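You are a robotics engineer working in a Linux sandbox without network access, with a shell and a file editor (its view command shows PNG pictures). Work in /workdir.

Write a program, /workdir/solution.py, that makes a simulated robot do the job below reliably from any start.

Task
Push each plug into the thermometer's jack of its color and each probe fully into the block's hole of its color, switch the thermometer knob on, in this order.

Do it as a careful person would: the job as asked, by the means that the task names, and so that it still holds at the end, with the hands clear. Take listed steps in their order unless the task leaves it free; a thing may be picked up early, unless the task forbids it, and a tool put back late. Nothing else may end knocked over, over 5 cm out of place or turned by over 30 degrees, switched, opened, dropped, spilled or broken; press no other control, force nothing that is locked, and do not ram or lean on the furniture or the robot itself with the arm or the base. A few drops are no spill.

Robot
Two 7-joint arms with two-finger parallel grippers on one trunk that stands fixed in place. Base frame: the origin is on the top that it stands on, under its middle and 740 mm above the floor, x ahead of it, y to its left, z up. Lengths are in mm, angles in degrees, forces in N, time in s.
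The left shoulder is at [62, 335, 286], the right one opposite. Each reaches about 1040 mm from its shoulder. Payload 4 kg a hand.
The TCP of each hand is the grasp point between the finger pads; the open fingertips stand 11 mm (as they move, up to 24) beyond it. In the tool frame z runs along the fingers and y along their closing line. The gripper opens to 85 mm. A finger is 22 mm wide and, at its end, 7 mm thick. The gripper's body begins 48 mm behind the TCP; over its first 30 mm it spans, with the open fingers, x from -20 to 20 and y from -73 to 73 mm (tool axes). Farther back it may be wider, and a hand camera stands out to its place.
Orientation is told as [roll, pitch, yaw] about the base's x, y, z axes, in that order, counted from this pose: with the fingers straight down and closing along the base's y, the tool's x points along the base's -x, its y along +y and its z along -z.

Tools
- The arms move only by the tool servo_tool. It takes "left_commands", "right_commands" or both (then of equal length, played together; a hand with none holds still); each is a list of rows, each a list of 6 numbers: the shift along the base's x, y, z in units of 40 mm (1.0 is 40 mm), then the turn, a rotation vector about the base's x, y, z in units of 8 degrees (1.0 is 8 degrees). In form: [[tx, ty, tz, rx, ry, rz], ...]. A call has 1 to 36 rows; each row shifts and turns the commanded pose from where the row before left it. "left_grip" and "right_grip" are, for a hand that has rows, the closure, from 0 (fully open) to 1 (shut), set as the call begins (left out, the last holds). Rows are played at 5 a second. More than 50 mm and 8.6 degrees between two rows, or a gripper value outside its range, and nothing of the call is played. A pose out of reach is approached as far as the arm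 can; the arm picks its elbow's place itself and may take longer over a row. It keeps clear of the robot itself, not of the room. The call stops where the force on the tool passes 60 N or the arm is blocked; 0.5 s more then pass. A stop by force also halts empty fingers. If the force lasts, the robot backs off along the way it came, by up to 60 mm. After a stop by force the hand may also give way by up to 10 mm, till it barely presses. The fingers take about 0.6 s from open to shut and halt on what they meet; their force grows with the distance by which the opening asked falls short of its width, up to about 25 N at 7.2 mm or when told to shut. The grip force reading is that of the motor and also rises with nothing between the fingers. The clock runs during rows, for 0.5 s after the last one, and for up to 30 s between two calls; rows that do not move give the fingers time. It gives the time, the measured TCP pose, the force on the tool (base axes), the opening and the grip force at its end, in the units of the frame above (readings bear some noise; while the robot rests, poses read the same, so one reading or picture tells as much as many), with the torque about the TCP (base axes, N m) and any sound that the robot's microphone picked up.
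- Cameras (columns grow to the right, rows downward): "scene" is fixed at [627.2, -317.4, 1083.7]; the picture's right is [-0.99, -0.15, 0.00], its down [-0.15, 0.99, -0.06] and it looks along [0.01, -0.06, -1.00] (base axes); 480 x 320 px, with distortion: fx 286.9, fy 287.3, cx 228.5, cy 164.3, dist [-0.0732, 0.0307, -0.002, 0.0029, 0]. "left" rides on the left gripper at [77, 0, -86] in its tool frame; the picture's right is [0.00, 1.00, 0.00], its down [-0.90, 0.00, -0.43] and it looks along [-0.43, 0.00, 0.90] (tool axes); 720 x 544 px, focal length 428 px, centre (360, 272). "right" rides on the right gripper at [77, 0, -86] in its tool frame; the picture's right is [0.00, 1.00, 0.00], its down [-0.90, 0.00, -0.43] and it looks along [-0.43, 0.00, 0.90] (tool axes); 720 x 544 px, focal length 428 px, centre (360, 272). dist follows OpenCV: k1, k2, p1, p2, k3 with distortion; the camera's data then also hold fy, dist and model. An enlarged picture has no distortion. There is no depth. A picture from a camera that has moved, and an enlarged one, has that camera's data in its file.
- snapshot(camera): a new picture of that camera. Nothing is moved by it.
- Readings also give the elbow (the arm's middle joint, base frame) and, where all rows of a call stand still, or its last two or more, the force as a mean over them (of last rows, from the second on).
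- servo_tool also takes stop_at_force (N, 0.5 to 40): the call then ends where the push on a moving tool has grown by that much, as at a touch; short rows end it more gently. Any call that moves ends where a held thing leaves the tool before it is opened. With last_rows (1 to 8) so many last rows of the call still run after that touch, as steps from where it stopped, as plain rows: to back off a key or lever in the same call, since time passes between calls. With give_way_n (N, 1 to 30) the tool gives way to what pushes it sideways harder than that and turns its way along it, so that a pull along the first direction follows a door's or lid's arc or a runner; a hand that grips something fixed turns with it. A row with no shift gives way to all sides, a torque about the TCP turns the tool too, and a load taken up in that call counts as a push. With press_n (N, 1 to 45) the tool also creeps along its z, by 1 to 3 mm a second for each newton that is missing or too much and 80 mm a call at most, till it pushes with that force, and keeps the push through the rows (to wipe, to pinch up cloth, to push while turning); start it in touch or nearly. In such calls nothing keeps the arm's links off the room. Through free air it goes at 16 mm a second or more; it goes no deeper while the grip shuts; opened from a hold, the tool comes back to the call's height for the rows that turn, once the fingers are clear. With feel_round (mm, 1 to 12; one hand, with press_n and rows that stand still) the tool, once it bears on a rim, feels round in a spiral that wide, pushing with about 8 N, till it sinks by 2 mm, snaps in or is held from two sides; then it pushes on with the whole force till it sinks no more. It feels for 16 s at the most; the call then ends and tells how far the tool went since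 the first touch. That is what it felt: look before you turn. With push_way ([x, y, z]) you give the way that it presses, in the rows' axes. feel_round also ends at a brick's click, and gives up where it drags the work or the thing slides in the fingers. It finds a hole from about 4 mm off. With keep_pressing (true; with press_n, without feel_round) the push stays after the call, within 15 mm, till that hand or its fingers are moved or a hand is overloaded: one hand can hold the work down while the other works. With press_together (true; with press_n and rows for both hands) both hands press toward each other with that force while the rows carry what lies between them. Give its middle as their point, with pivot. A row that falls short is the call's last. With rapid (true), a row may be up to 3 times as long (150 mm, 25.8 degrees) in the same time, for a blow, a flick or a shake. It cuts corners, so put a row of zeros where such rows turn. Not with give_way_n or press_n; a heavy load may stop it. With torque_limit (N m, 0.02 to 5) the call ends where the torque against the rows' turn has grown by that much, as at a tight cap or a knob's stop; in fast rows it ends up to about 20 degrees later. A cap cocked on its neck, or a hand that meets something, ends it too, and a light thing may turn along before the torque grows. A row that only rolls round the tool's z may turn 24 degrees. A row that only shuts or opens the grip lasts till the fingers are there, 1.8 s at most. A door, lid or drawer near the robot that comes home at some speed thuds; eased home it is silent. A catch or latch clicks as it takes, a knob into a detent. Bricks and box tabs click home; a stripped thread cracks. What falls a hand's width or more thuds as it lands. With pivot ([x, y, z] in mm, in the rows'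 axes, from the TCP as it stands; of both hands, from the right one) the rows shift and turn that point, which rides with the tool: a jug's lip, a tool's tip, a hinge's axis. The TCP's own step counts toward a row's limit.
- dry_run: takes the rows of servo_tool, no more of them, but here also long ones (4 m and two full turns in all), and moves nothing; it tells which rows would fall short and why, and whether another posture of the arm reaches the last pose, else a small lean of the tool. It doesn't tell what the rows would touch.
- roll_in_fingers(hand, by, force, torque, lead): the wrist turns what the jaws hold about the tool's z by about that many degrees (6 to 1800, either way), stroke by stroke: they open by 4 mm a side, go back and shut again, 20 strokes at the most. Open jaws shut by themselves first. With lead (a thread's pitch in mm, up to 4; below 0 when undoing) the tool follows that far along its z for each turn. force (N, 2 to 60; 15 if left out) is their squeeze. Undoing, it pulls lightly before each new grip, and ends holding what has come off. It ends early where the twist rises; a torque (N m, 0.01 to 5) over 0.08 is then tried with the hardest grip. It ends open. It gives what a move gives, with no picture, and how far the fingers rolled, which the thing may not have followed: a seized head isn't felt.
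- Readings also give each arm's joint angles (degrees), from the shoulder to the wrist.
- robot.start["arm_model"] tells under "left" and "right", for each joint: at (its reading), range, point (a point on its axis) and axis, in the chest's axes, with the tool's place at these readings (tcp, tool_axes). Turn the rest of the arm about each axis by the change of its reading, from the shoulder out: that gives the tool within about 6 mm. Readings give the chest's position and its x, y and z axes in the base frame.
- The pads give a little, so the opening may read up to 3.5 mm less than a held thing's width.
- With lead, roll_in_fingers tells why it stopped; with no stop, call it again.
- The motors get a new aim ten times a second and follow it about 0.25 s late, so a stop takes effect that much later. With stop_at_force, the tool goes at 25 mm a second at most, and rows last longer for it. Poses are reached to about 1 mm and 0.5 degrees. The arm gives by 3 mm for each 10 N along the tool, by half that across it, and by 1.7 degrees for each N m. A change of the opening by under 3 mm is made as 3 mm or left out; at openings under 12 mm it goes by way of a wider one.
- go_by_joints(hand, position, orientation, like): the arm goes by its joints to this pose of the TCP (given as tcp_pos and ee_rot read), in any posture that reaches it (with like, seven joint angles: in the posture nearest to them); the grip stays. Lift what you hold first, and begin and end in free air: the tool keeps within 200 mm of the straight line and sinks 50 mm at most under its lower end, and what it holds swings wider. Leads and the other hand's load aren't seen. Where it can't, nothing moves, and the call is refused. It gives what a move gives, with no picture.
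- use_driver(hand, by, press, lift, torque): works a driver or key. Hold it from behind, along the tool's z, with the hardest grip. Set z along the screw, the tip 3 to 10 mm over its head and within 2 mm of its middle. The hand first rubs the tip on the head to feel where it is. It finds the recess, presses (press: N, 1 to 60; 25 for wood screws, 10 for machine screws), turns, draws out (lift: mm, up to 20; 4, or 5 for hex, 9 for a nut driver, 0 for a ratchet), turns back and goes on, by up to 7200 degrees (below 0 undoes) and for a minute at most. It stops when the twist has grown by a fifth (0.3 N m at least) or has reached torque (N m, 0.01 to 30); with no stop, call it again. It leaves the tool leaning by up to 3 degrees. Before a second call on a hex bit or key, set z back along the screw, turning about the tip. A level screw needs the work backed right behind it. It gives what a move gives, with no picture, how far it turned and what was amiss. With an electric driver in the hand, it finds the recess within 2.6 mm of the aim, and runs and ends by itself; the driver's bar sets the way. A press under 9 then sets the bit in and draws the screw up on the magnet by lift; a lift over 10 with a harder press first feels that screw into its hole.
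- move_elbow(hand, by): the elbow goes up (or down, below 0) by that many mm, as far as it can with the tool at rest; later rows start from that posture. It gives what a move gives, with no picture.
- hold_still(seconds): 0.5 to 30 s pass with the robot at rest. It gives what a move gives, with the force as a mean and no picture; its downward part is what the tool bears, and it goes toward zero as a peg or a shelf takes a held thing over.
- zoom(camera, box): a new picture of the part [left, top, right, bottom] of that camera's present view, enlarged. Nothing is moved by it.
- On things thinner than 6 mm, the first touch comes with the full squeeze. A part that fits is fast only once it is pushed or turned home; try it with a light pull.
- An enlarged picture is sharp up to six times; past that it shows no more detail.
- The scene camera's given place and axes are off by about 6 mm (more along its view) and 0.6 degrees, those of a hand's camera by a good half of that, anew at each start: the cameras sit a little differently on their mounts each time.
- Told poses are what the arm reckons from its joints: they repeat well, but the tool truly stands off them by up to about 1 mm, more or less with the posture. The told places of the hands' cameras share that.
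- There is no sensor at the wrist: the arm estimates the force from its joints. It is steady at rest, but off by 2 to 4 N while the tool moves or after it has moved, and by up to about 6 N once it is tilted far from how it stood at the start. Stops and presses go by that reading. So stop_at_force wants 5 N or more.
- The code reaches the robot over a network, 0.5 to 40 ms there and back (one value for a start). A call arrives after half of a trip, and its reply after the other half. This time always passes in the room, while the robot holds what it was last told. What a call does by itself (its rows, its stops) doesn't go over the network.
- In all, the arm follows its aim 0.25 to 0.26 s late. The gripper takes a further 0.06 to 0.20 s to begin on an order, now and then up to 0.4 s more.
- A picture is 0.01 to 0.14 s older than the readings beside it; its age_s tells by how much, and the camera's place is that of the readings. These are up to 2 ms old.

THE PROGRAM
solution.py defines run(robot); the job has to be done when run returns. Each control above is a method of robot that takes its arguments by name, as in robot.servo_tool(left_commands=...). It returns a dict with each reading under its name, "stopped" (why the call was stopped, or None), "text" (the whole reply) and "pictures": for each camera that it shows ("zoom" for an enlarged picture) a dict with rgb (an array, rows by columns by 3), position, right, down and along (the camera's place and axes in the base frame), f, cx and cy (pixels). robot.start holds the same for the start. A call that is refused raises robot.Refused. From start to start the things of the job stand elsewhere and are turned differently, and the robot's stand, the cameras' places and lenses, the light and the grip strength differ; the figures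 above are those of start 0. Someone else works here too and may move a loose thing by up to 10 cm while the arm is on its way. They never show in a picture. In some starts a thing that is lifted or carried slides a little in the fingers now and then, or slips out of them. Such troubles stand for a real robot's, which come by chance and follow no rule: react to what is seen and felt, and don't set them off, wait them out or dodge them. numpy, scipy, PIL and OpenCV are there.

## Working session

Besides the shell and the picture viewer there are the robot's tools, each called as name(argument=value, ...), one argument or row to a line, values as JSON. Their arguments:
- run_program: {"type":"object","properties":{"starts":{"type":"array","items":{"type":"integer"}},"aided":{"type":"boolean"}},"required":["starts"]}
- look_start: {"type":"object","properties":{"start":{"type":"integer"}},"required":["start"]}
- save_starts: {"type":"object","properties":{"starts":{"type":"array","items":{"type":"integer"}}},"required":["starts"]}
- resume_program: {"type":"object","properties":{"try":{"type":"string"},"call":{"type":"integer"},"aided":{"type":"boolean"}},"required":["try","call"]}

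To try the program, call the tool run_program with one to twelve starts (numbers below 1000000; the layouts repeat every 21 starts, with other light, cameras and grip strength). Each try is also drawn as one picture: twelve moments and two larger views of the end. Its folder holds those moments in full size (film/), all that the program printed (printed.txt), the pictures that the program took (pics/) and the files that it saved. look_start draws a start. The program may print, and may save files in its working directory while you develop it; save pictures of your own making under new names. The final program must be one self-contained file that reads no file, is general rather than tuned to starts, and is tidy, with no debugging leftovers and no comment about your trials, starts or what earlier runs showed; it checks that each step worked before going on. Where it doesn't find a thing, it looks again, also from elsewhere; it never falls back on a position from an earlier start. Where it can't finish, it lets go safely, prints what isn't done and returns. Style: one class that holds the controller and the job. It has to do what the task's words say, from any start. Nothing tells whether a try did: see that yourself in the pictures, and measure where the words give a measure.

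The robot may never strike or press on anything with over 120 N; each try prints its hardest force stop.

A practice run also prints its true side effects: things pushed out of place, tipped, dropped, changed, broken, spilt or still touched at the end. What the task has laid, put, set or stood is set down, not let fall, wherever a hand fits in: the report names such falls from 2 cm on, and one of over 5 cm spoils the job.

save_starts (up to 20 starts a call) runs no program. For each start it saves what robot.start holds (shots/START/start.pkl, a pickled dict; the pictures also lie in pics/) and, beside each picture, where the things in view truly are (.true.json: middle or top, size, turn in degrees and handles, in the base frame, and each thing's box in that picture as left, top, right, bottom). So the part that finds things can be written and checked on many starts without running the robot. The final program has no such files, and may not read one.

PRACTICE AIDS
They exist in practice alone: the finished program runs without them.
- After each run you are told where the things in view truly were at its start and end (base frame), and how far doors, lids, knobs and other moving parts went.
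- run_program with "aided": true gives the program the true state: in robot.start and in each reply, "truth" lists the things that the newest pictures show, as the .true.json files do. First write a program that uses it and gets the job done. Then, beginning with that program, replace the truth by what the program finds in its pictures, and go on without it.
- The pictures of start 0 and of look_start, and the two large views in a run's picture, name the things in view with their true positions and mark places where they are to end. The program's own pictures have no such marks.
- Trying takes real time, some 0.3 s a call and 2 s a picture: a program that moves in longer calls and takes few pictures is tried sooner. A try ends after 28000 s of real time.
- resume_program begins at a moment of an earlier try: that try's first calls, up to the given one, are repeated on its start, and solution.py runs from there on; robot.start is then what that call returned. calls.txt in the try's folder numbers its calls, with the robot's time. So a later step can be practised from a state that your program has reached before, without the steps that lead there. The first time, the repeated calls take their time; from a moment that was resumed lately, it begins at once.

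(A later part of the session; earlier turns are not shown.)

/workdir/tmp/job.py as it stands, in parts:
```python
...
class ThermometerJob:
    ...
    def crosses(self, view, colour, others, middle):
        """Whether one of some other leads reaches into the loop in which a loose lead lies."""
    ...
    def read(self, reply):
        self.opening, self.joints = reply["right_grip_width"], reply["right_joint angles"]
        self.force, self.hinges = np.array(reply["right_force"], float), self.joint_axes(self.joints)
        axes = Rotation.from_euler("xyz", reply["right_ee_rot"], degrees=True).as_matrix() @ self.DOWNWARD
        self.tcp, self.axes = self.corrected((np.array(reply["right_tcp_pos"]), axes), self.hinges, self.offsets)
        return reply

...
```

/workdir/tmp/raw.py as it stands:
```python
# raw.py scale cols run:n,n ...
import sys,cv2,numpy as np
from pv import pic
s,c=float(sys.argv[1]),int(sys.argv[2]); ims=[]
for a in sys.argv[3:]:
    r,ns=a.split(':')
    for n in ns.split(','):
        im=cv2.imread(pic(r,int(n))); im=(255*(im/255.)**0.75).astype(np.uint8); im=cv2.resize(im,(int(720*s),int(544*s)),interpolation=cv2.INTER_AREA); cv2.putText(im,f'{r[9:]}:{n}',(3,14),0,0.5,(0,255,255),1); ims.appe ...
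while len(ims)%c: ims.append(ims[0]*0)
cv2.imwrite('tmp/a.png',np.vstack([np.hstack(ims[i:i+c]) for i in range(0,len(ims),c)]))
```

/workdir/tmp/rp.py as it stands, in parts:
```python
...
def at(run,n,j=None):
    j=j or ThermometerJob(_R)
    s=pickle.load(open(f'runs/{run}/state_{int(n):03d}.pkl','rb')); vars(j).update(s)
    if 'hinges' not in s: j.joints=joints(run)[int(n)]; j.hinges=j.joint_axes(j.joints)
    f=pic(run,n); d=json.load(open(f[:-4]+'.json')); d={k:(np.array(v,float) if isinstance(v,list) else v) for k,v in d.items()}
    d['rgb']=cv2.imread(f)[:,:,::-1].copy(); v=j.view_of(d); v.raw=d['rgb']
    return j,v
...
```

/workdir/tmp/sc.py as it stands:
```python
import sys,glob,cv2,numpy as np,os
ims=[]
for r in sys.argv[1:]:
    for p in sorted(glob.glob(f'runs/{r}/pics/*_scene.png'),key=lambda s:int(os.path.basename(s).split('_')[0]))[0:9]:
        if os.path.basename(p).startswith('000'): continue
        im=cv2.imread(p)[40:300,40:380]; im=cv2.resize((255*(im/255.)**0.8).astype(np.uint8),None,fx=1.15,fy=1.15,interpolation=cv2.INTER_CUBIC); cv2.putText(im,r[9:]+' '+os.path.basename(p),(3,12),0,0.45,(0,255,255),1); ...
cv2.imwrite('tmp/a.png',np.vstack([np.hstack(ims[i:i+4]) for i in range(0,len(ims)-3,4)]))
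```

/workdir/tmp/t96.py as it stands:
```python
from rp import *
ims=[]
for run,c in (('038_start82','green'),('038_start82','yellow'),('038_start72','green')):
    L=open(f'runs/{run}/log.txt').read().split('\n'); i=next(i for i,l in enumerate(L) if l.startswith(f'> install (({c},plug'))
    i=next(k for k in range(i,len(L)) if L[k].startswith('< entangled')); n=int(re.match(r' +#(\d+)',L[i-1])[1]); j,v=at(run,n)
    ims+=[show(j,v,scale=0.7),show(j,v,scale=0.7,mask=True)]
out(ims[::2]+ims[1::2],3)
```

View /workdir/tmp/a.png

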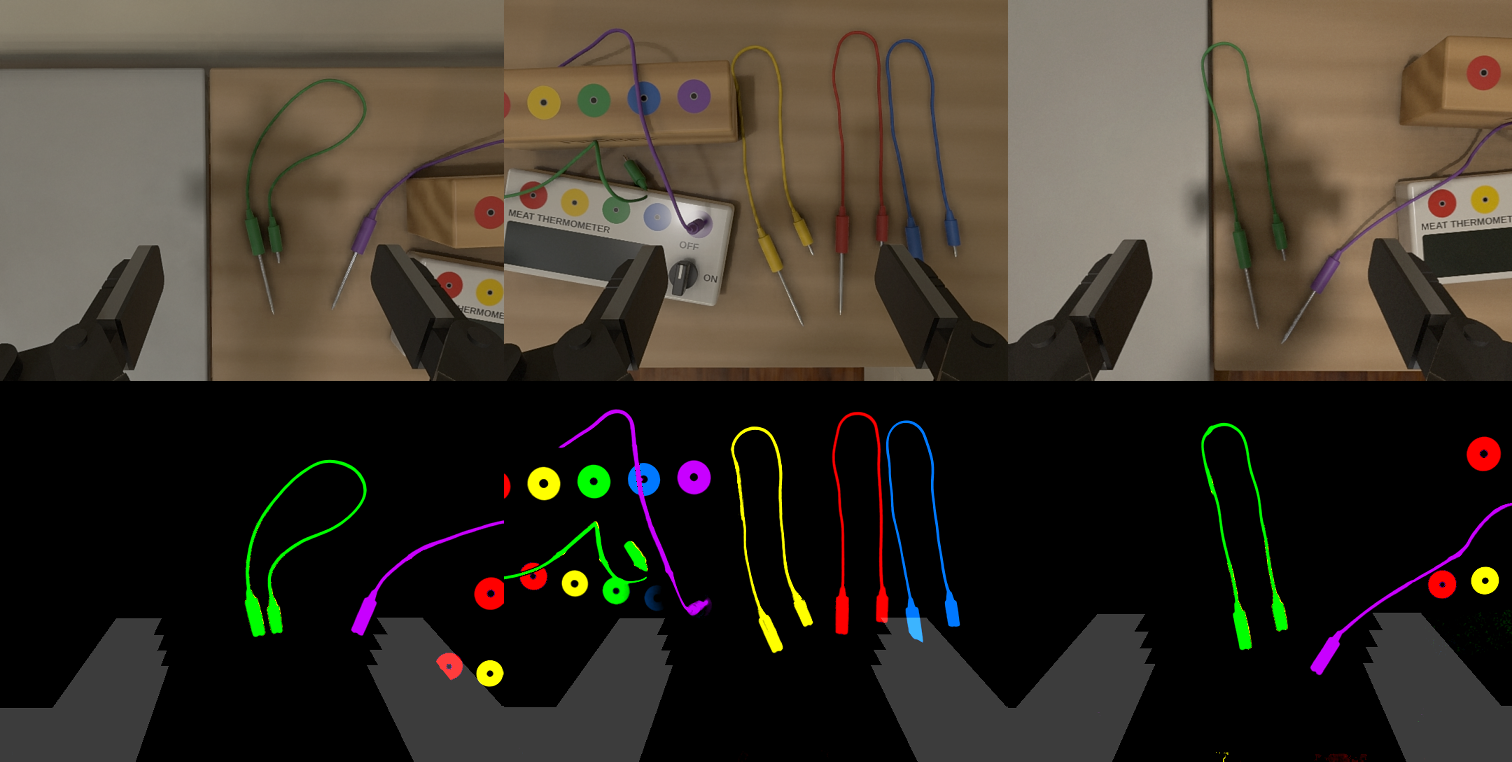

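run_program(
  starts=[16,37,58,79,100],
  aided=true,
)

```text
start 16: the program ran to its end; ended at 75 s after 39 calls; force stops 0; side effects: th yellow plug is still touched; picture: runs/039_start16/film.png
truly, at the start (base frame, mm): red lead middle [964.0, -443.0, 4.0]; red plug middle [877.0, -521.0, 7.0], turned -42.0 degrees; red probe middle [822.0, -516.0, 7.0], turned -42.0 degrees; yellow lead middle [838.0, -503.0, 3.0]; yellow plug middle [743.0, -587.0, 6.0], turned -58.0 degrees; yellow probe middle [692.0, -569.0, 7.0], turned -58.0 degrees; green lead middle [488.0, -107.0, 2.0]; green plug middle [435.0, -222.0, 6.0], turned -34.0 degrees; green probe middle [380.0, -226.0, 7.0], turned -34.0 degrees; blue lead middle [891.0, -475.0, 3.0]; blue plug middle [885.0, -601.0, 6.0], turned -15.0 degrees; blue probe middle [835.0, -625.0, 7.0], turned -13.0 degrees; purple lead middle [556.0, -210.0, 2.0]; purple plug middle [480.0, -311.0, 6.0], turned -47.0 degrees; purple probe middle [425.0, -303.0, 7.0], turned -47.0 degrees; thermometer knob middle [667.0, -441.0, 43.0], turned to 0.0 degrees (shut 0.0, open 90.0)
truly, at the end (base frame, mm): red lead middle [900.0, -493.0, 4.0]; red plug middle [852.0, -595.0, 6.0], turned 137.0 degrees; red probe middle [779.0, -586.0, 7.0], turned 110.0 degrees; yellow lead middle [829.0, -537.0, 498.0]; yellow plug middle [811.0, -544.0, 678.0], turned -99.0 degrees; yellow probe middle [815.0, -557.0, 234.0], turned 163.0 degrees; green lead middle [488.0, -107.0, 2.0]; green plug middle [435.0, -222.0, 6.0], turned -34.0 degrees; green probe middle [380.0, -226.0, 7.0], turned -34.0 degrees; blue lead middle [814.0, -543.0, 227.0]; blue plug middle [830.0, -528.0, 100.0], turned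 60.0 degrees; blue probe middle [785.0, -559.0, 90.0], turned -53.0 degrees; purple lead middle [556.0, -210.0, 2.0]; purple plug middle [480.0, -311.0, 6.0], turned -47.0 degrees; purple probe middle [425.0, -303.0, 7.0], turned -47.0 degrees; thermometer knob middle [667.0, -441.0, 43.0], turned to 0.0 degrees (shut 0.0, open 90.0)
truly, parts that move: thermometer knob turns from 0 (shut) to 90 (open) degrees: 0 at the start, 0 to 0 on the way, 0 at the end
plug
real 85 s

start 37: the program ran to its end; ended at 78 s after 41 calls; force stops 0; side effects: th yellow plug is still touched; picture: runs/039_start37/film.png
truly, at the start (base frame, mm): red lead middle [964.0, -443.0, 4.0]; red plug middle [877.0, -521.0, 7.0], turned -42.0 degrees; red probe middle [822.0, -516.0, 7.0], turned -42.0 degrees; yellow lead middle [838.0, -503.0, 3.0]; yellow plug middle [743.0, -587.0, 6.0], turned -58.0 degrees; yellow probe middle [692.0, -569.0, 7.0], turned -58.0 degrees; green lead middle [488.0, -107.0, 2.0]; green plug middle [435.0, -222.0, 6.0], turned -34.0 degrees; green probe middle [380.0, -226.0, 7.0], turned -34.0 degrees; blue lead middle [891.0, -475.0, 3.0]; blue plug middle [885.0, -601.0, 6.0], turned -15.0 degrees; blue probe middle [835.0, -625.0, 7.0], turned -13.0 degrees; purple lead middle [556.0, -210.0, 2.0]; purple plug middle [480.0, -311.0, 6.0], turned -47.0 degrees; purple probe middle [426.0, -303.0, 7.0], turned -47.0 degrees; thermometer knob middle [667.0, -441.0, 43.0], turned to 0.0 degrees (shut 0.0, open 90.0)
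truly, at the end (base frame, mm): red lead middle [867.0, -476.0, 2.0]; red plug middle [832.0, -590.0, 6.0], turned -21.0 degrees; red probe middle [758.0, -595.0, 7.0], turned -15.0 degrees; yellow lead middle [844.0, -534.0, 501.0]; yellow plug middle [811.0, -544.0, 679.0], turned -96.0 degrees; yellow probe middle [832.0, -539.0, 237.0], turned 139.0 degrees; green lead middle [488.0, -107.0, 2.0]; green plug middle [435.0, -222.0, 6.0], turned -34.0 degrees; green probe middle [380.0, -226.0, 7.0], turned -34.0 degrees; blue lead middle [746.0, -508.0, 15.0]; blue plug middle [874.0, -489.0, 6.0], turned -84.0 degrees; blue probe middle [876.0, -512.0, 7.0], turned -99.0 degrees; purple lead middle [556.0, -210.0, 2.0]; purple plug middle [480.0, -311.0, 6.0], turned -47.0 degrees; purple probe middle [426.0, -303.0, 7.0], turned -47.0 degrees; thermometer knob middle [667.0, -441.0, 43.0], turned to 0.0 degrees (shut 0.0, open 90.0)
truly, parts that move: thermometer knob turns from 0 (shut) to 90 (open) degrees: 0 at the start, 0 to 0 on the way, 0 at the end
plug
real 79 s

start 58: the program ran to its end; ended at 75 s after 39 calls; force stops 0; side effects: th yellow plug is still touched; picture: runs/039_start58/film.png
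truly, at the start (base frame, mm): red lead middle [964.0, -443.0, 4.0]; red plug middle [877.0, -521.0, 7.0], turned -42.0 degrees; red probe middle [822.0, -516.0, 7.0], turned -42.0 degrees; yellow lead middle [838.0, -503.0, 3.0]; yellow plug middle [743.0, -587.0, 6.0], turned -58.0 degrees; yellow probe middle [692.0, -569.0, 7.0], turned -58.0 degrees; green lead middle [488.0, -107.0, 2.0]; green plug middle [435.0, -222.0, 6.0], turned -34.0 degrees; green probe middle [380.0, -226.0, 7.0], turned -34.0 degrees; blue lead middle [891.0, -475.0, 3.0]; blue plug middle [885.0, -601.0, 6.0], turned -15.0 degrees; blue probe middle [835.0, -625.0, 7.0], turned -13.0 degrees; purple lead middle [556.0, -210.0, 2.0]; purple plug middle [480.0, -311.0, 6.0], turned -47.0 degrees; purple probe middle [425.0, -303.0, 7.0], turned -47.0 degrees; thermometer knob middle [667.0, -441.0, 43.0], turned to 0.0 degrees (shut 0.0, open 90.0)
truly, at the end (base frame, mm): red lead middle [897.0, -500.0, 4.0]; red plug middle [852.0, -599.0, 6.0], turned 134.0 degrees; red probe middle [749.0, -571.0, 7.0], turned 105.0 degrees; yellow lead middle [854.0, -497.0, 505.0]; yellow plug middle [812.0, -543.0, 680.0], turned -95.0 degrees; yellow probe middle [858.0, -449.0, 245.0], turned 143.0 degrees; green lead middle [488.0, -107.0, 2.0]; green plug middle [435.0, -222.0, 6.0], turned -34.0 degrees; green probe middle [380.0, -226.0, 7.0], turned -34.0 degrees; blue lead middle [770.0, -423.0, 24.0]; blue plug middle [825.0, -548.0, 12.0], turned 12.0 degrees; blue probe middle [800.0, -484.0, 7.0], turned 163.0 degrees; purple lead middle [556.0, -210.0, 2.0]; purple plug middle [480.0, -311.0, 6.0], turned -47.0 degrees; purple probe middle [425.0, -303.0, 7.0], turned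 -47.0 degrees; thermometer knob middle [667.0, -441.0, 43.0], turned to 0.0 degrees (shut 0.0, open 90.0)
truly, parts that move: thermometer knob turns from 0 (shut) to 90 (open) degrees: 0 at the start, 0 to 0 on the way, 0 at the end
plug
real 83 s

start 79: the program ran to its end; ended at 75 s after 39 calls; force stops 0; side effects: th yellow plug is still touched; picture: runs/039_start79/film.png
truly, at the start (base frame, mm): red lead middle [964.0, -443.0, 4.0]; red plug middle [877.0, -521.0, 7.0], turned -42.0 degrees; red probe middle [822.0, -516.0, 7.0], turned -42.0 degrees; yellow lead middle [838.0, -503.0, 3.0]; yellow plug middle [743.0, -587.0, 6.0], turned -58.0 degrees; yellow probe middle [692.0, -569.0, 7.0], turned -58.0 degrees; green lead middle [488.0, -107.0, 2.0]; green plug middle [435.0, -222.0, 6.0], turned -34.0 degrees; green probe middle [380.0, -226.0, 7.0], turned -34.0 degrees; blue lead middle [891.0, -475.0, 3.0]; blue plug middle [885.0, -601.0, 6.0], turned -15.0 degrees; blue probe middle [835.0, -625.0, 7.0], turned -13.0 degrees; purple lead middle [556.0, -210.0, 2.0]; purple plug middle [480.0, -311.0, 6.0], turned -47.0 degrees; purple probe middle [425.0, -303.0, 7.0], turned -47.0 degrees; thermometer knob middle [667.0, -441.0, 43.0], turned to 0.0 degrees (shut 0.0, open 90.0)
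truly, at the end (base frame, mm): red lead middle [894.0, -505.0, 4.0]; red plug middle [851.0, -603.0, 6.0], turned 138.0 degrees; red probe middle [757.0, -591.0, 7.0], turned 106.0 degrees; yellow lead middle [844.0, -489.0, 506.0]; yellow plug middle [811.0, -544.0, 679.0], turned -98.0 degrees; yellow probe middle [836.0, -428.0, 249.0], turned 145.0 degrees; green lead middle [488.0, -107.0, 2.0]; green plug middle [435.0, -222.0, 6.0], turned -34.0 degrees; green probe middle [380.0, -226.0, 7.0], turned -34.0 degrees; blue lead middle [816.0, -389.0, 10.0]; blue plug middle [823.0, -511.0, 6.0], turned -4.0 degrees; blue probe middle [803.0, -512.0, 7.0], turned -165.0 degrees; purple lead middle [556.0, -210.0, 2.0]; purple plug middle [480.0, -311.0, 6.0], turned -47.0 degrees; purple probe middle [425.0, -303.0, 7.0], turned -47.0 degrees; thermometer knob middle [667.0, -441.0, 43.0], turned to 0.0 degrees (shut 0.0, open 90.0)
truly, parts that move: thermometer knob turns from 0 (shut) to 90 (open) degrees: 0 at the start, 0 to 0 on the way, 0 at the end
plug
real 86 s

start 100: the program ran to its end; ended at 76 s after 39 calls; force stops 0; side effects: th yellow probe is still touched; picture: runs/039_start100/film.png
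truly, at the start (base frame, mm): red lead middle [964.0, -443.0, 4.0]; red plug middle [877.0, -521.0, 7.0], turned -42.0 degrees; red probe middle [822.0, -516.0, 7.0], turned -42.0 degrees; yellow lead middle [838.0, -503.0, 3.0]; yellow plug middle [743.0, -587.0, 6.0], turned -58.0 degrees; yellow probe middle [692.0, -569.0, 7.0], turned -58.0 degrees; green lead middle [488.0, -107.0, 2.0]; green plug middle [435.0, -222.0, 6.0], turned -34.0 degrees; green probe middle [380.0, -226.0, 7.0], turned -34.0 degrees; blue lead middle [891.0, -475.0, 3.0]; blue plug middle [885.0, -601.0, 6.0], turned -15.0 degrees; blue probe middle [835.0, -625.0, 7.0], turned -13.0 degrees; purple lead middle [556.0, -210.0, 2.0]; purple plug middle [480.0, -311.0, 6.0], turned -47.0 degrees; purple probe middle [425.0, -303.0, 7.0], turned -47.0 degrees; thermometer knob middle [667.0, -441.0, 43.0], turned to 0.0 degrees (shut 0.0, open 90.0)
truly, at the end (base frame, mm): red lead middle [906.0, -486.0, 5.0]; red plug middle [824.0, -560.0, 6.0], turned 122.0 degrees; red probe middle [765.0, -560.0, 7.0], turned 99.0 degrees; yellow lead middle [819.0, -501.0, 451.0]; yellow plug middle [817.0, -528.0, 222.0], turned 146.0 degrees; yellow probe middle [769.0, -530.0, 605.0], turned -85.0 degrees; green lead middle [488.0, -107.0, 2.0]; green plug middle [435.0, -222.0, 6.0], turned -34.0 degrees; green probe middle [380.0, -226.0, 7.0], turned -34.0 degrees; blue lead middle [846.0, -460.0, 3.0]; blue plug middle [885.0, -579.0, 6.0], turned 28.0 degrees; blue probe middle [837.0, -618.0, 8.0], turned 8.0 degrees; purple lead middle [556.0, -210.0, 2.0]; purple plug middle [480.0, -311.0, 6.0], turned -47.0 degrees; purple probe middle [425.0, -303.0, 7.0], turned -47.0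 degrees; thermometer knob middle [667.0, -441.0, 43.0], turned to 0.0 degrees (shut 0.0, open 90.0)
truly, parts that move: thermometer knob turns from 0 (shut) to 90 (open) degrees: 0 at the start, 0 to 0 on the way, 0 at the end
probe
real 75 s
```

```bash
cd /workdir; export PYTHONPATH=$PYTHONPATH:tmp; python3 tmp/sc.py 039_start16 039_start37 039_start79 039_start100; grep -n "entangled" runs/038_start82/log.txt runs/038_start72/log.txt | head -20; cat >> tmp/t96.py <<'E'
    
j,v=at(run,n); print(n)
p=j.loose['green','plug']
for o in ('red','yellow','blue'): print(o,j.crosses(v,'green',[o],p.centre+110*p.axis))
E
sed -i 's/^out(ims.*//' tmp/t96.py; python3 tmp/t96.py
```

```text
runs/038_start82/log.txt:44:< entangled True
runs/038_start82/log.txt:135:< entangled True
runs/038_start82/log.txt:222:< entangled True
runs/038_start82/log.txt:345:< entangled False
runs/038_start82/log.txt:469:< entangled False
runs/038_start82/log.txt:515:< entangled False
runs/038_start82/log.txt:697:< entangled False
runs/038_start72/log.txt:45:< entangled False
runs/038_start72/log.txt:131:< entangled True
runs/038_start72/log.txt:223:< entangled False
runs/038_start72/log.txt:307:< entangled True
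runs/038_start72/log.txt:482:< entangled False
83
red False
yellow True
blue False
```

View /workdir/tmp/a.png

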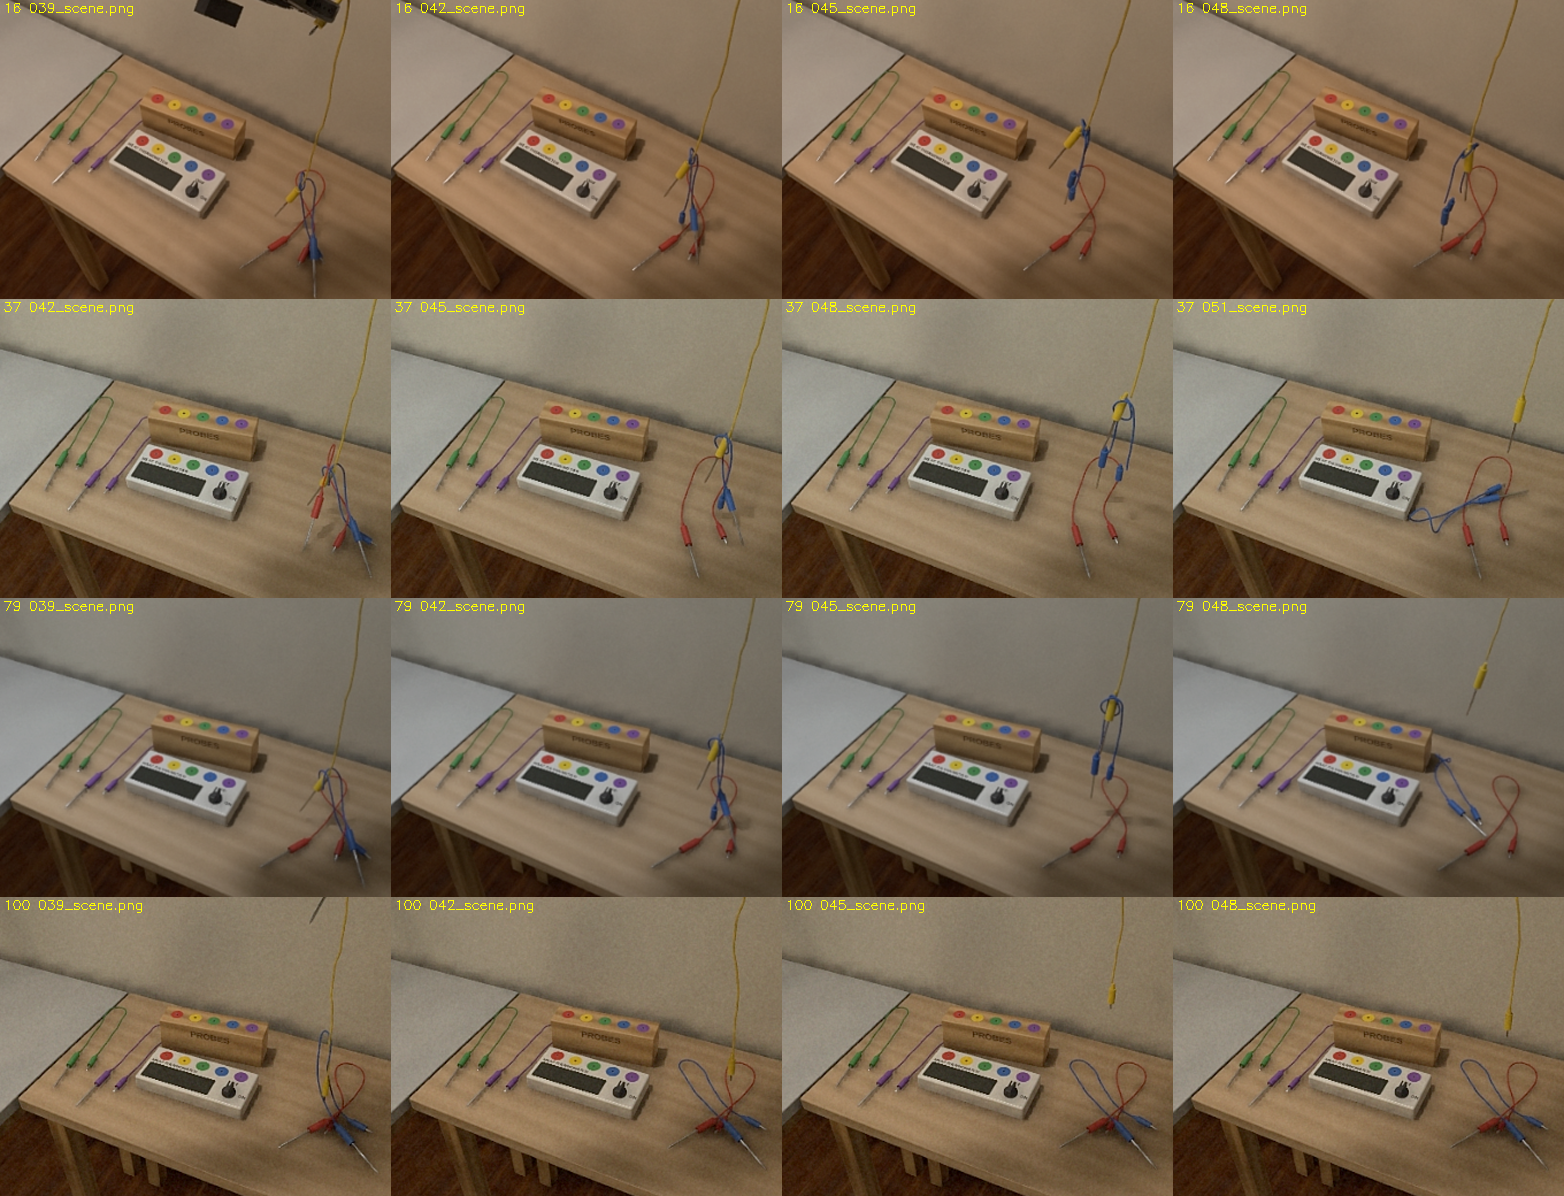

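```bash
cd /workdir; export PYTHONPATH=$PYTHONPATH:tmp; sed -n 240,250p src/e_job.py; python3 tmp/lg.py 038_start82 107 122 150 | grep -v truth;  python3 tmp/lg.py 038_start79 250 263 150 | grep -v truth; python3 tmp/raw.py 0.6 3 038_start82:110,112,114 038_start79:181,183,253
```

```text
            cost, above = cost + np.mean(risks), (laying.pose[0] + 30 * UP, laying.pose[1])
            if (best is None or cost < best[0]) and self.route(above, height):
                best = cost, part, above
        if best is None:
            raise self.Setback("there is no free spot to lay it down")
        _, part, above = best
        if plugged:
            self.raise_cord(above[1])
        self.travel(above, height)
        self.let_go(part)

 #107 16 [427.3 289.4 177.4] F [-0.4 -1.2 0.1] w 10.8 
 #108 snapshot scene
> seat ()
 #109 22 [691.7 70.1 124.2] F [ 0.6 -1.8 -1.2] w 10.8 
 #110 snapshot
 #111 9 [708.7 162.2 93.7] F [-0. -2.5 -0.3] w 10.8 
 #112 snapshot
< find_hole [712.5 184.5 34. ]
< fit_held <green plug c=[713.2 188.9 85.3] hd=70 sl=90 m=12.83>
< cords_near set()
 #113 1 [701.8 158.2 80.9] F [ 1.3 -0.7 1.3] w 10.8 
 #114 9 stop_at=6 [701.7 159.2 69.5] F [ 1.2 -2.3 -0.7] w 0.0 STOP: touch 
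 #115 1 [701.8 158.2 75.1] F [ 1.3 -0.7 -0.8] w 0.0 
 touched err [ 10.2 -13.8 34.2]
 #116 2 [708.2 157.9 72.9] F [ 0. -2.8 -0.6] w 0.0 
 #117 5 stop_at=6 [708. 158.5 60.8] F [ 0.6 -2.3 -0.8] w 0.0 
< enter True
 #118 6 press_n=15.4 [708.7 160.3 53.2] F [-1.8 -4.6 13.4] w 0.0 
!! seat it slipped from the fingers
 #119 6 press_n=2.4 [708.3 159.9 53.5] F [ 0.3 -0.5 4.1] w 0.0 
 #120 3 grip=0.68 [709.4 158.9 53.4] F [ 2.1 -1.4 2.3] w 26.8 
 #121 1 [707.7 159. 61.6] F [ 1.8 -1.1 -0.8] w 26.8 
 #122 3 [701.1 119.3 81. ] F [ 1.7 -1.1 -0.4] w 26.8 
> install ((green,plug))
> push_on_end ((green,plug),20)
 #250 7 [641.6 166.7 94.6] F [ 2. -1.6 -0.4] w 11.5 
 #251 snapshot
< find_hole None
< fit_held <yellow plug c=[641.5 189.5 83.7] hd=42 sl=74 m=66.85>
 #252 6 [647.1 159.9 92.3] F [-1.1 -1.2 -0.6] w 11.5 
 #253 snapshot
< find_hole None
< fit_held <yellow plug c=[646.7 185.6 85. ] hd=-38 sl=90 m=45.85>
< cords_near set()
 #254 1 [639.4 155.8 80.8] F [-1.3 -0.6 -1.4] w 11.5 
 #255 9 stop_at=6 [639.2 156. 65.8] F [-0.6 -0.6 0.3] w 11.5 STOP: touch 
 #256 1 [639. 156.1 70.3] F [-0.8 -1.1 -1.3] w 11.5 
 touched err [ 3.4 4.8 21.3]
 #257 2 [647.5 157. 70. ] F [-0.6 -1.1 -1.5] w 11.5 
 #258 2 [645.9 156.4 70. ] F [-0.8 -1.7 -0.7] w 11.5 
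 #259 5 stop_at=6 [645.9 156.4 65.8] F [-0.7 -1.3 0.4] w 11.5 STOP: touch 
 #260 3 press_n=8.3 feel_ro=4 [644.5 161.4 61.5] F [ 0.1 -1.1 6.6] w 11.2 
< enter True
 #261 6 press_n=15.3 [645. 163.1 61. ] F [-2.4 -0.3 14.4] w 11.2 
 #262 7 press_n=15.3 [646.4 162.8 53.2] F [-1.5 -2.7 10.4] w 0.0 
!! seat it slipped from the fingers
 #263 6 press_n=2.3 [646.8 163.6 53.9] F [-0.8 -0.6 3.9] w 0.0 
```

View /workdir/tmp/a.png

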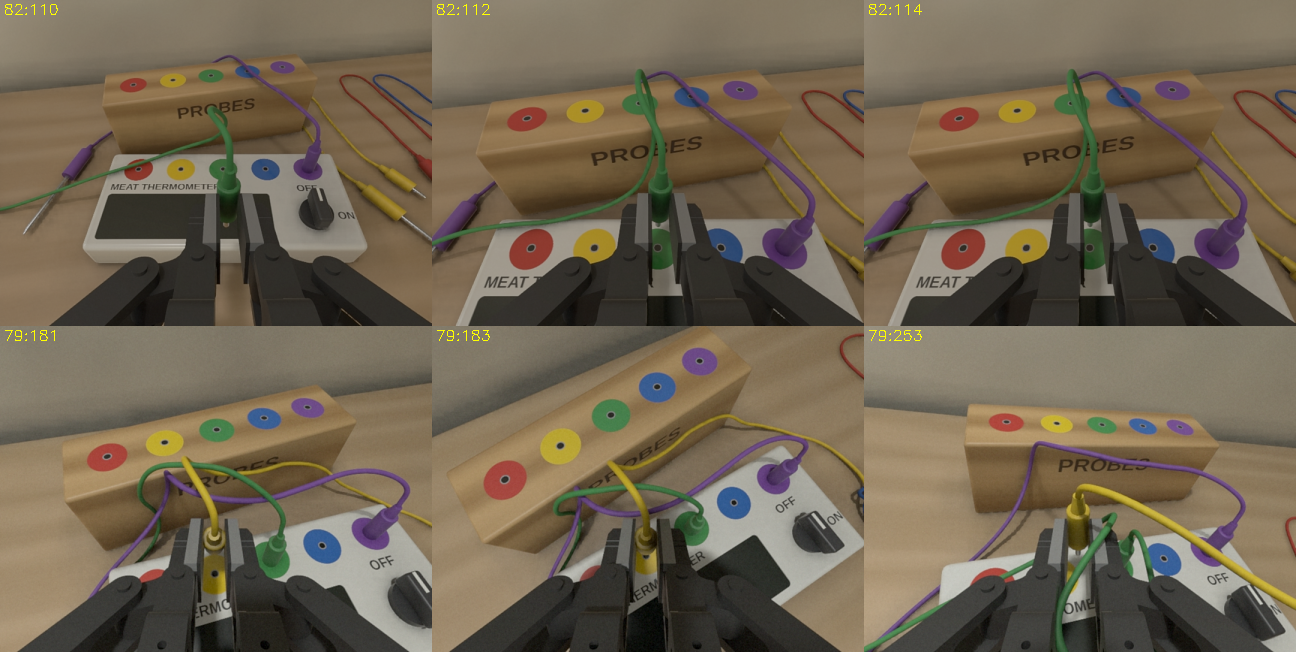

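```bash
cd /workdir; export PYTHONPATH=$PYTHONPATH:tmp; cat > tmp/t97.py <<'E'
import glob,re,collections
H=collections.Counter()
for run in sorted(glob.glob('runs/03[6-8]_*')):
    L=open(run+'/log.txt').read().split('\n'); w=w0=None; n=0; kind=None
    for i,l in enumerate(L):
        m=re.match(r' +#(\d+).* w ([\d.]+)',l)
        if m:
            n=int(m[1]); w=float(m[2])
            if 'grip=1.0' in l: w0=w
        m=re.match(r'< fit_held <(\w+) (\w+).*sl=(\S+) m=(\S+)>',l)
        if m:
            H[m[2],round(w,1)]+=1
            if w<(11.3 if m[2]=='plug' else 13.0):
                nxt=next((k for k in L[i:] if re.match(r'!!|< enter|> push_on',k)),'')
                print(run[5:],n,m[1],m[2],w0,w,m[3],m[4],nxt[:50])
print(sorted(H.items()))
E
python3 tmp/t97.py; grep -h "left the tool" runs/03[6-8]*/log.txt | wc -l; grep -h "slipped" runs/03[6-8]*/log.txt | sort | uniq -c
```

```text
037_start67 838 yellow probe 12.8 12.8 89 23.89 < enter True
038_start82 111 green plug 11.2 10.8 90 12.83 < enter True
[(('plug', 10.8), 1), (('plug', 11.5), 62), (('plug', 11.6), 15), (('plug', 11.7), 10), (('plug', 11.8), 4), (('plug', 11.9), 24), (('plug', 12.0), 75), (('plug', 12.1), 32), (('plug', 12.2), 16), (('probe', 12.8), 1), (('probe', 13.1), 18), (('probe', 13.2), 48), (('probe', 13.3), 55), (('probe', 13.4), 9), (('probe', 13.5), 9), (('probe', 13.6), 20), (('probe', 13.7), 43)]
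15
      4 !! draw_out it slipped from the fingers
      3 !! pick it slipped from the fingers
      3 !! seat it slipped from the fingers
```

```bash
cd /workdir; export PYTHONPATH=$PYTHONPATH:tmp; for r in runs/03[6-8]_*; do python3 tmp/ev2.py ${r#runs/} | grep -a "out=None" | sed "s/^/${r#runs/} /" | cut -c1-230 | head -3; done
```

```text
036_start47 15 purple plug 31 lay(547,81,120) 44 seat feel snap out=None out=None felt=4.0 out=1 felt=4.2 98 draw_out pop snap out=1.5 felt=4.6 out=1 felt=4.4 154 draw_out pop 160 !! seat it does not go home 161 lay(497,71,135) 
036_start47 164 purple plug 178 seat feel snap out=None out=None felt=5.0 out=None out=None felt=5.0 236 draw_out pop snap out=None out=None felt=4.6 out=2.5 felt=5.0 298 draw_out pop 300 !! draw_out it slipped from the fingers 
036_start47 948 red plug 968 lay(763,72,30) 982 seat snap out=None out=1.5 felt=3.6 out=5.5 out=0.5 felt=3.7 1043 draw_out pop snap out=11.5 out=0.5 felt=3.5 out=None out=-1 felt=2.2 1109 draw_out pop 1115 !! seat it does not go h
036_start50 877 red plug 896 lay(876,82,105) 909 seat snap out=-0.5 felt=1.7 out=None out=-1 felt=2.6 962 draw_out pop snap out=0 felt=4.5 out=-1.5 felt=2.6 1016 draw_out pop 1023 !! seat it does not go home 1024 lay(581,113,45) 
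036_start52 676 blue probe 679 turn(purple,80) 705 seat arch-1 pt=0.1,0.3 snap out=-0.5 felt=0.2 738 check_row out=None out=None out=None out=None out=None out=None out=1 felt=-0.0 out=0.5 out=0 felt=0.2 out=0 felt=0.0 out=0.5 out
036_start55 184 red plug 203 lay(762,59,0) 216 seat feel snap out=None out=0.5 felt=0.4 
036_start56 673 purple probe 690 seat pt=None snap out=-0.5 felt=0.4 724 check_row out=-0.5 out=-0.5 out=-0.5 out=-0.5 out=-1.5 727 check_row out=-0.5 out=None out=2 out=-2 out=-2 out=-2 out=-1.5 felt=-17.7 747 switch
036_start59 166 red plug 185 lay(766,59,45) 198 seat feel snap out=None out=0 felt=0.2 
036_start62 1010 green probe 1013 turn(purple,80) pop 1018 FORCE 1024 turn(purple,80) 1081 examine 1090 tow 1090 !! tow there is no way to grip it 1090 check_row out=0 out=None out=0 out=0 out=-1 out=5 felt=1.1
037_start66 117 yellow plug 136 lay(871,81,120) 149 seat feel snap out=None out=-1.5 felt=-0.0 
037_start68 297 blue plug 321 seat 333 brush 345 brush feel out=None 369 draw_out 384 !! touch_top its tip does not meet the socket 402 !! lay_down the hand does not get where it is sent 
037_start68 406 blue plug 426 seat 440 brush 452 brush feel out=None 474 draw_out 486 !! seat the hand cannot come to its socket 486 !! lay_down there is no free spot to lay it down 
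037_start70 644 red probe 660 seat arch1 pt=-0.8,-0.4 snap out=-2 out=-2 felt=0.1 709 check_row out=-1 out=-0.5 out=-2 out=None out=0 
037_start72 978 red probe 982 turn(yellow,80) 1006 seat arch1 pt=-0.1,-0.8 snap out=-0.5 out=-1 felt=0.2 1054 check_row out=-0.5 out=0.5 out=-1 out=-2 out=0.5 1058 check_row out=None out=-1 out=-1.5 out=1 out=-0.5 
037_start72 1061 red plug out=-0.5 out=-1 felt=Non out=6.5 out=-1 felt=Non out=1.5 out=0 1114 draw_out pop 1121 seat 1133 brush feel snap out=None out=-1 felt=0.2 1170 switch
037_start75 604 yellow probe 608 turn(green,80) 619 turn(green,80) 640 seat arch-1 pt=0.8,-0.2 out=0.5 out=2.5 out=3 felt=3.0 out=2 out=2.5 snap felt=2.9 out=3 out=1.5 725 draw_out out=16.5 out=15 752 draw_out out=33.5 out=34 779 
037_start79 329 blue plug 345 seat 359 brush 371 brush feel out=None 393 draw_out 407 !! touch_top its tip does not meet the socket 407 !! lay_down there is no free spot to lay it down 
037_start82 1077 red probe 1080 turn(yellow,80) 1105 seat arch1 pt=-0.7,-0.6 snap out=-1 out=-1.5 felt=Non out=1 out=-1.5 felt=Non out=0 out=0.5 1177 draw_out out=22.5 out=21 1203 draw_out pop out=43 out=42.5 1229 draw_out 1237 se
037_start82 1295 green plug out=None out=None felt=Non out=-0.5 felt=0.6 1338 switch
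038_start44 19 purple plug 38 lay(644,60,135) 52 seat feel out=None 72 draw_out snap out=1 felt=0.2 
038_start79 392 yellow plug out=None out=None felt=Non out=None out=None felt=Non out=None out=None felt=Non out=None out=None felt=Non out=None out=None felt=Non out=None out=None felt=Non out=None out=None out=None out=None out=
038_start79 547 yellow plug out=None out=None felt=Non out=None out=None felt=Non out=None out=None felt=Non out=None out=None felt=Non out=None out=None felt=Non out=None out=None felt=Non out=None out=None out=None out=None out=
038_start79 698 yellow plug out=None out=None felt=Non out=None out=None felt=Non out=None out=None felt=Non out=None out=None felt=Non out=None out=None felt=Non out=None out=None felt=Non out=None out=None out=None out=None out=
038_start82 122 green plug out=None 132 !! push_on_end it did not stay in its socket 
```

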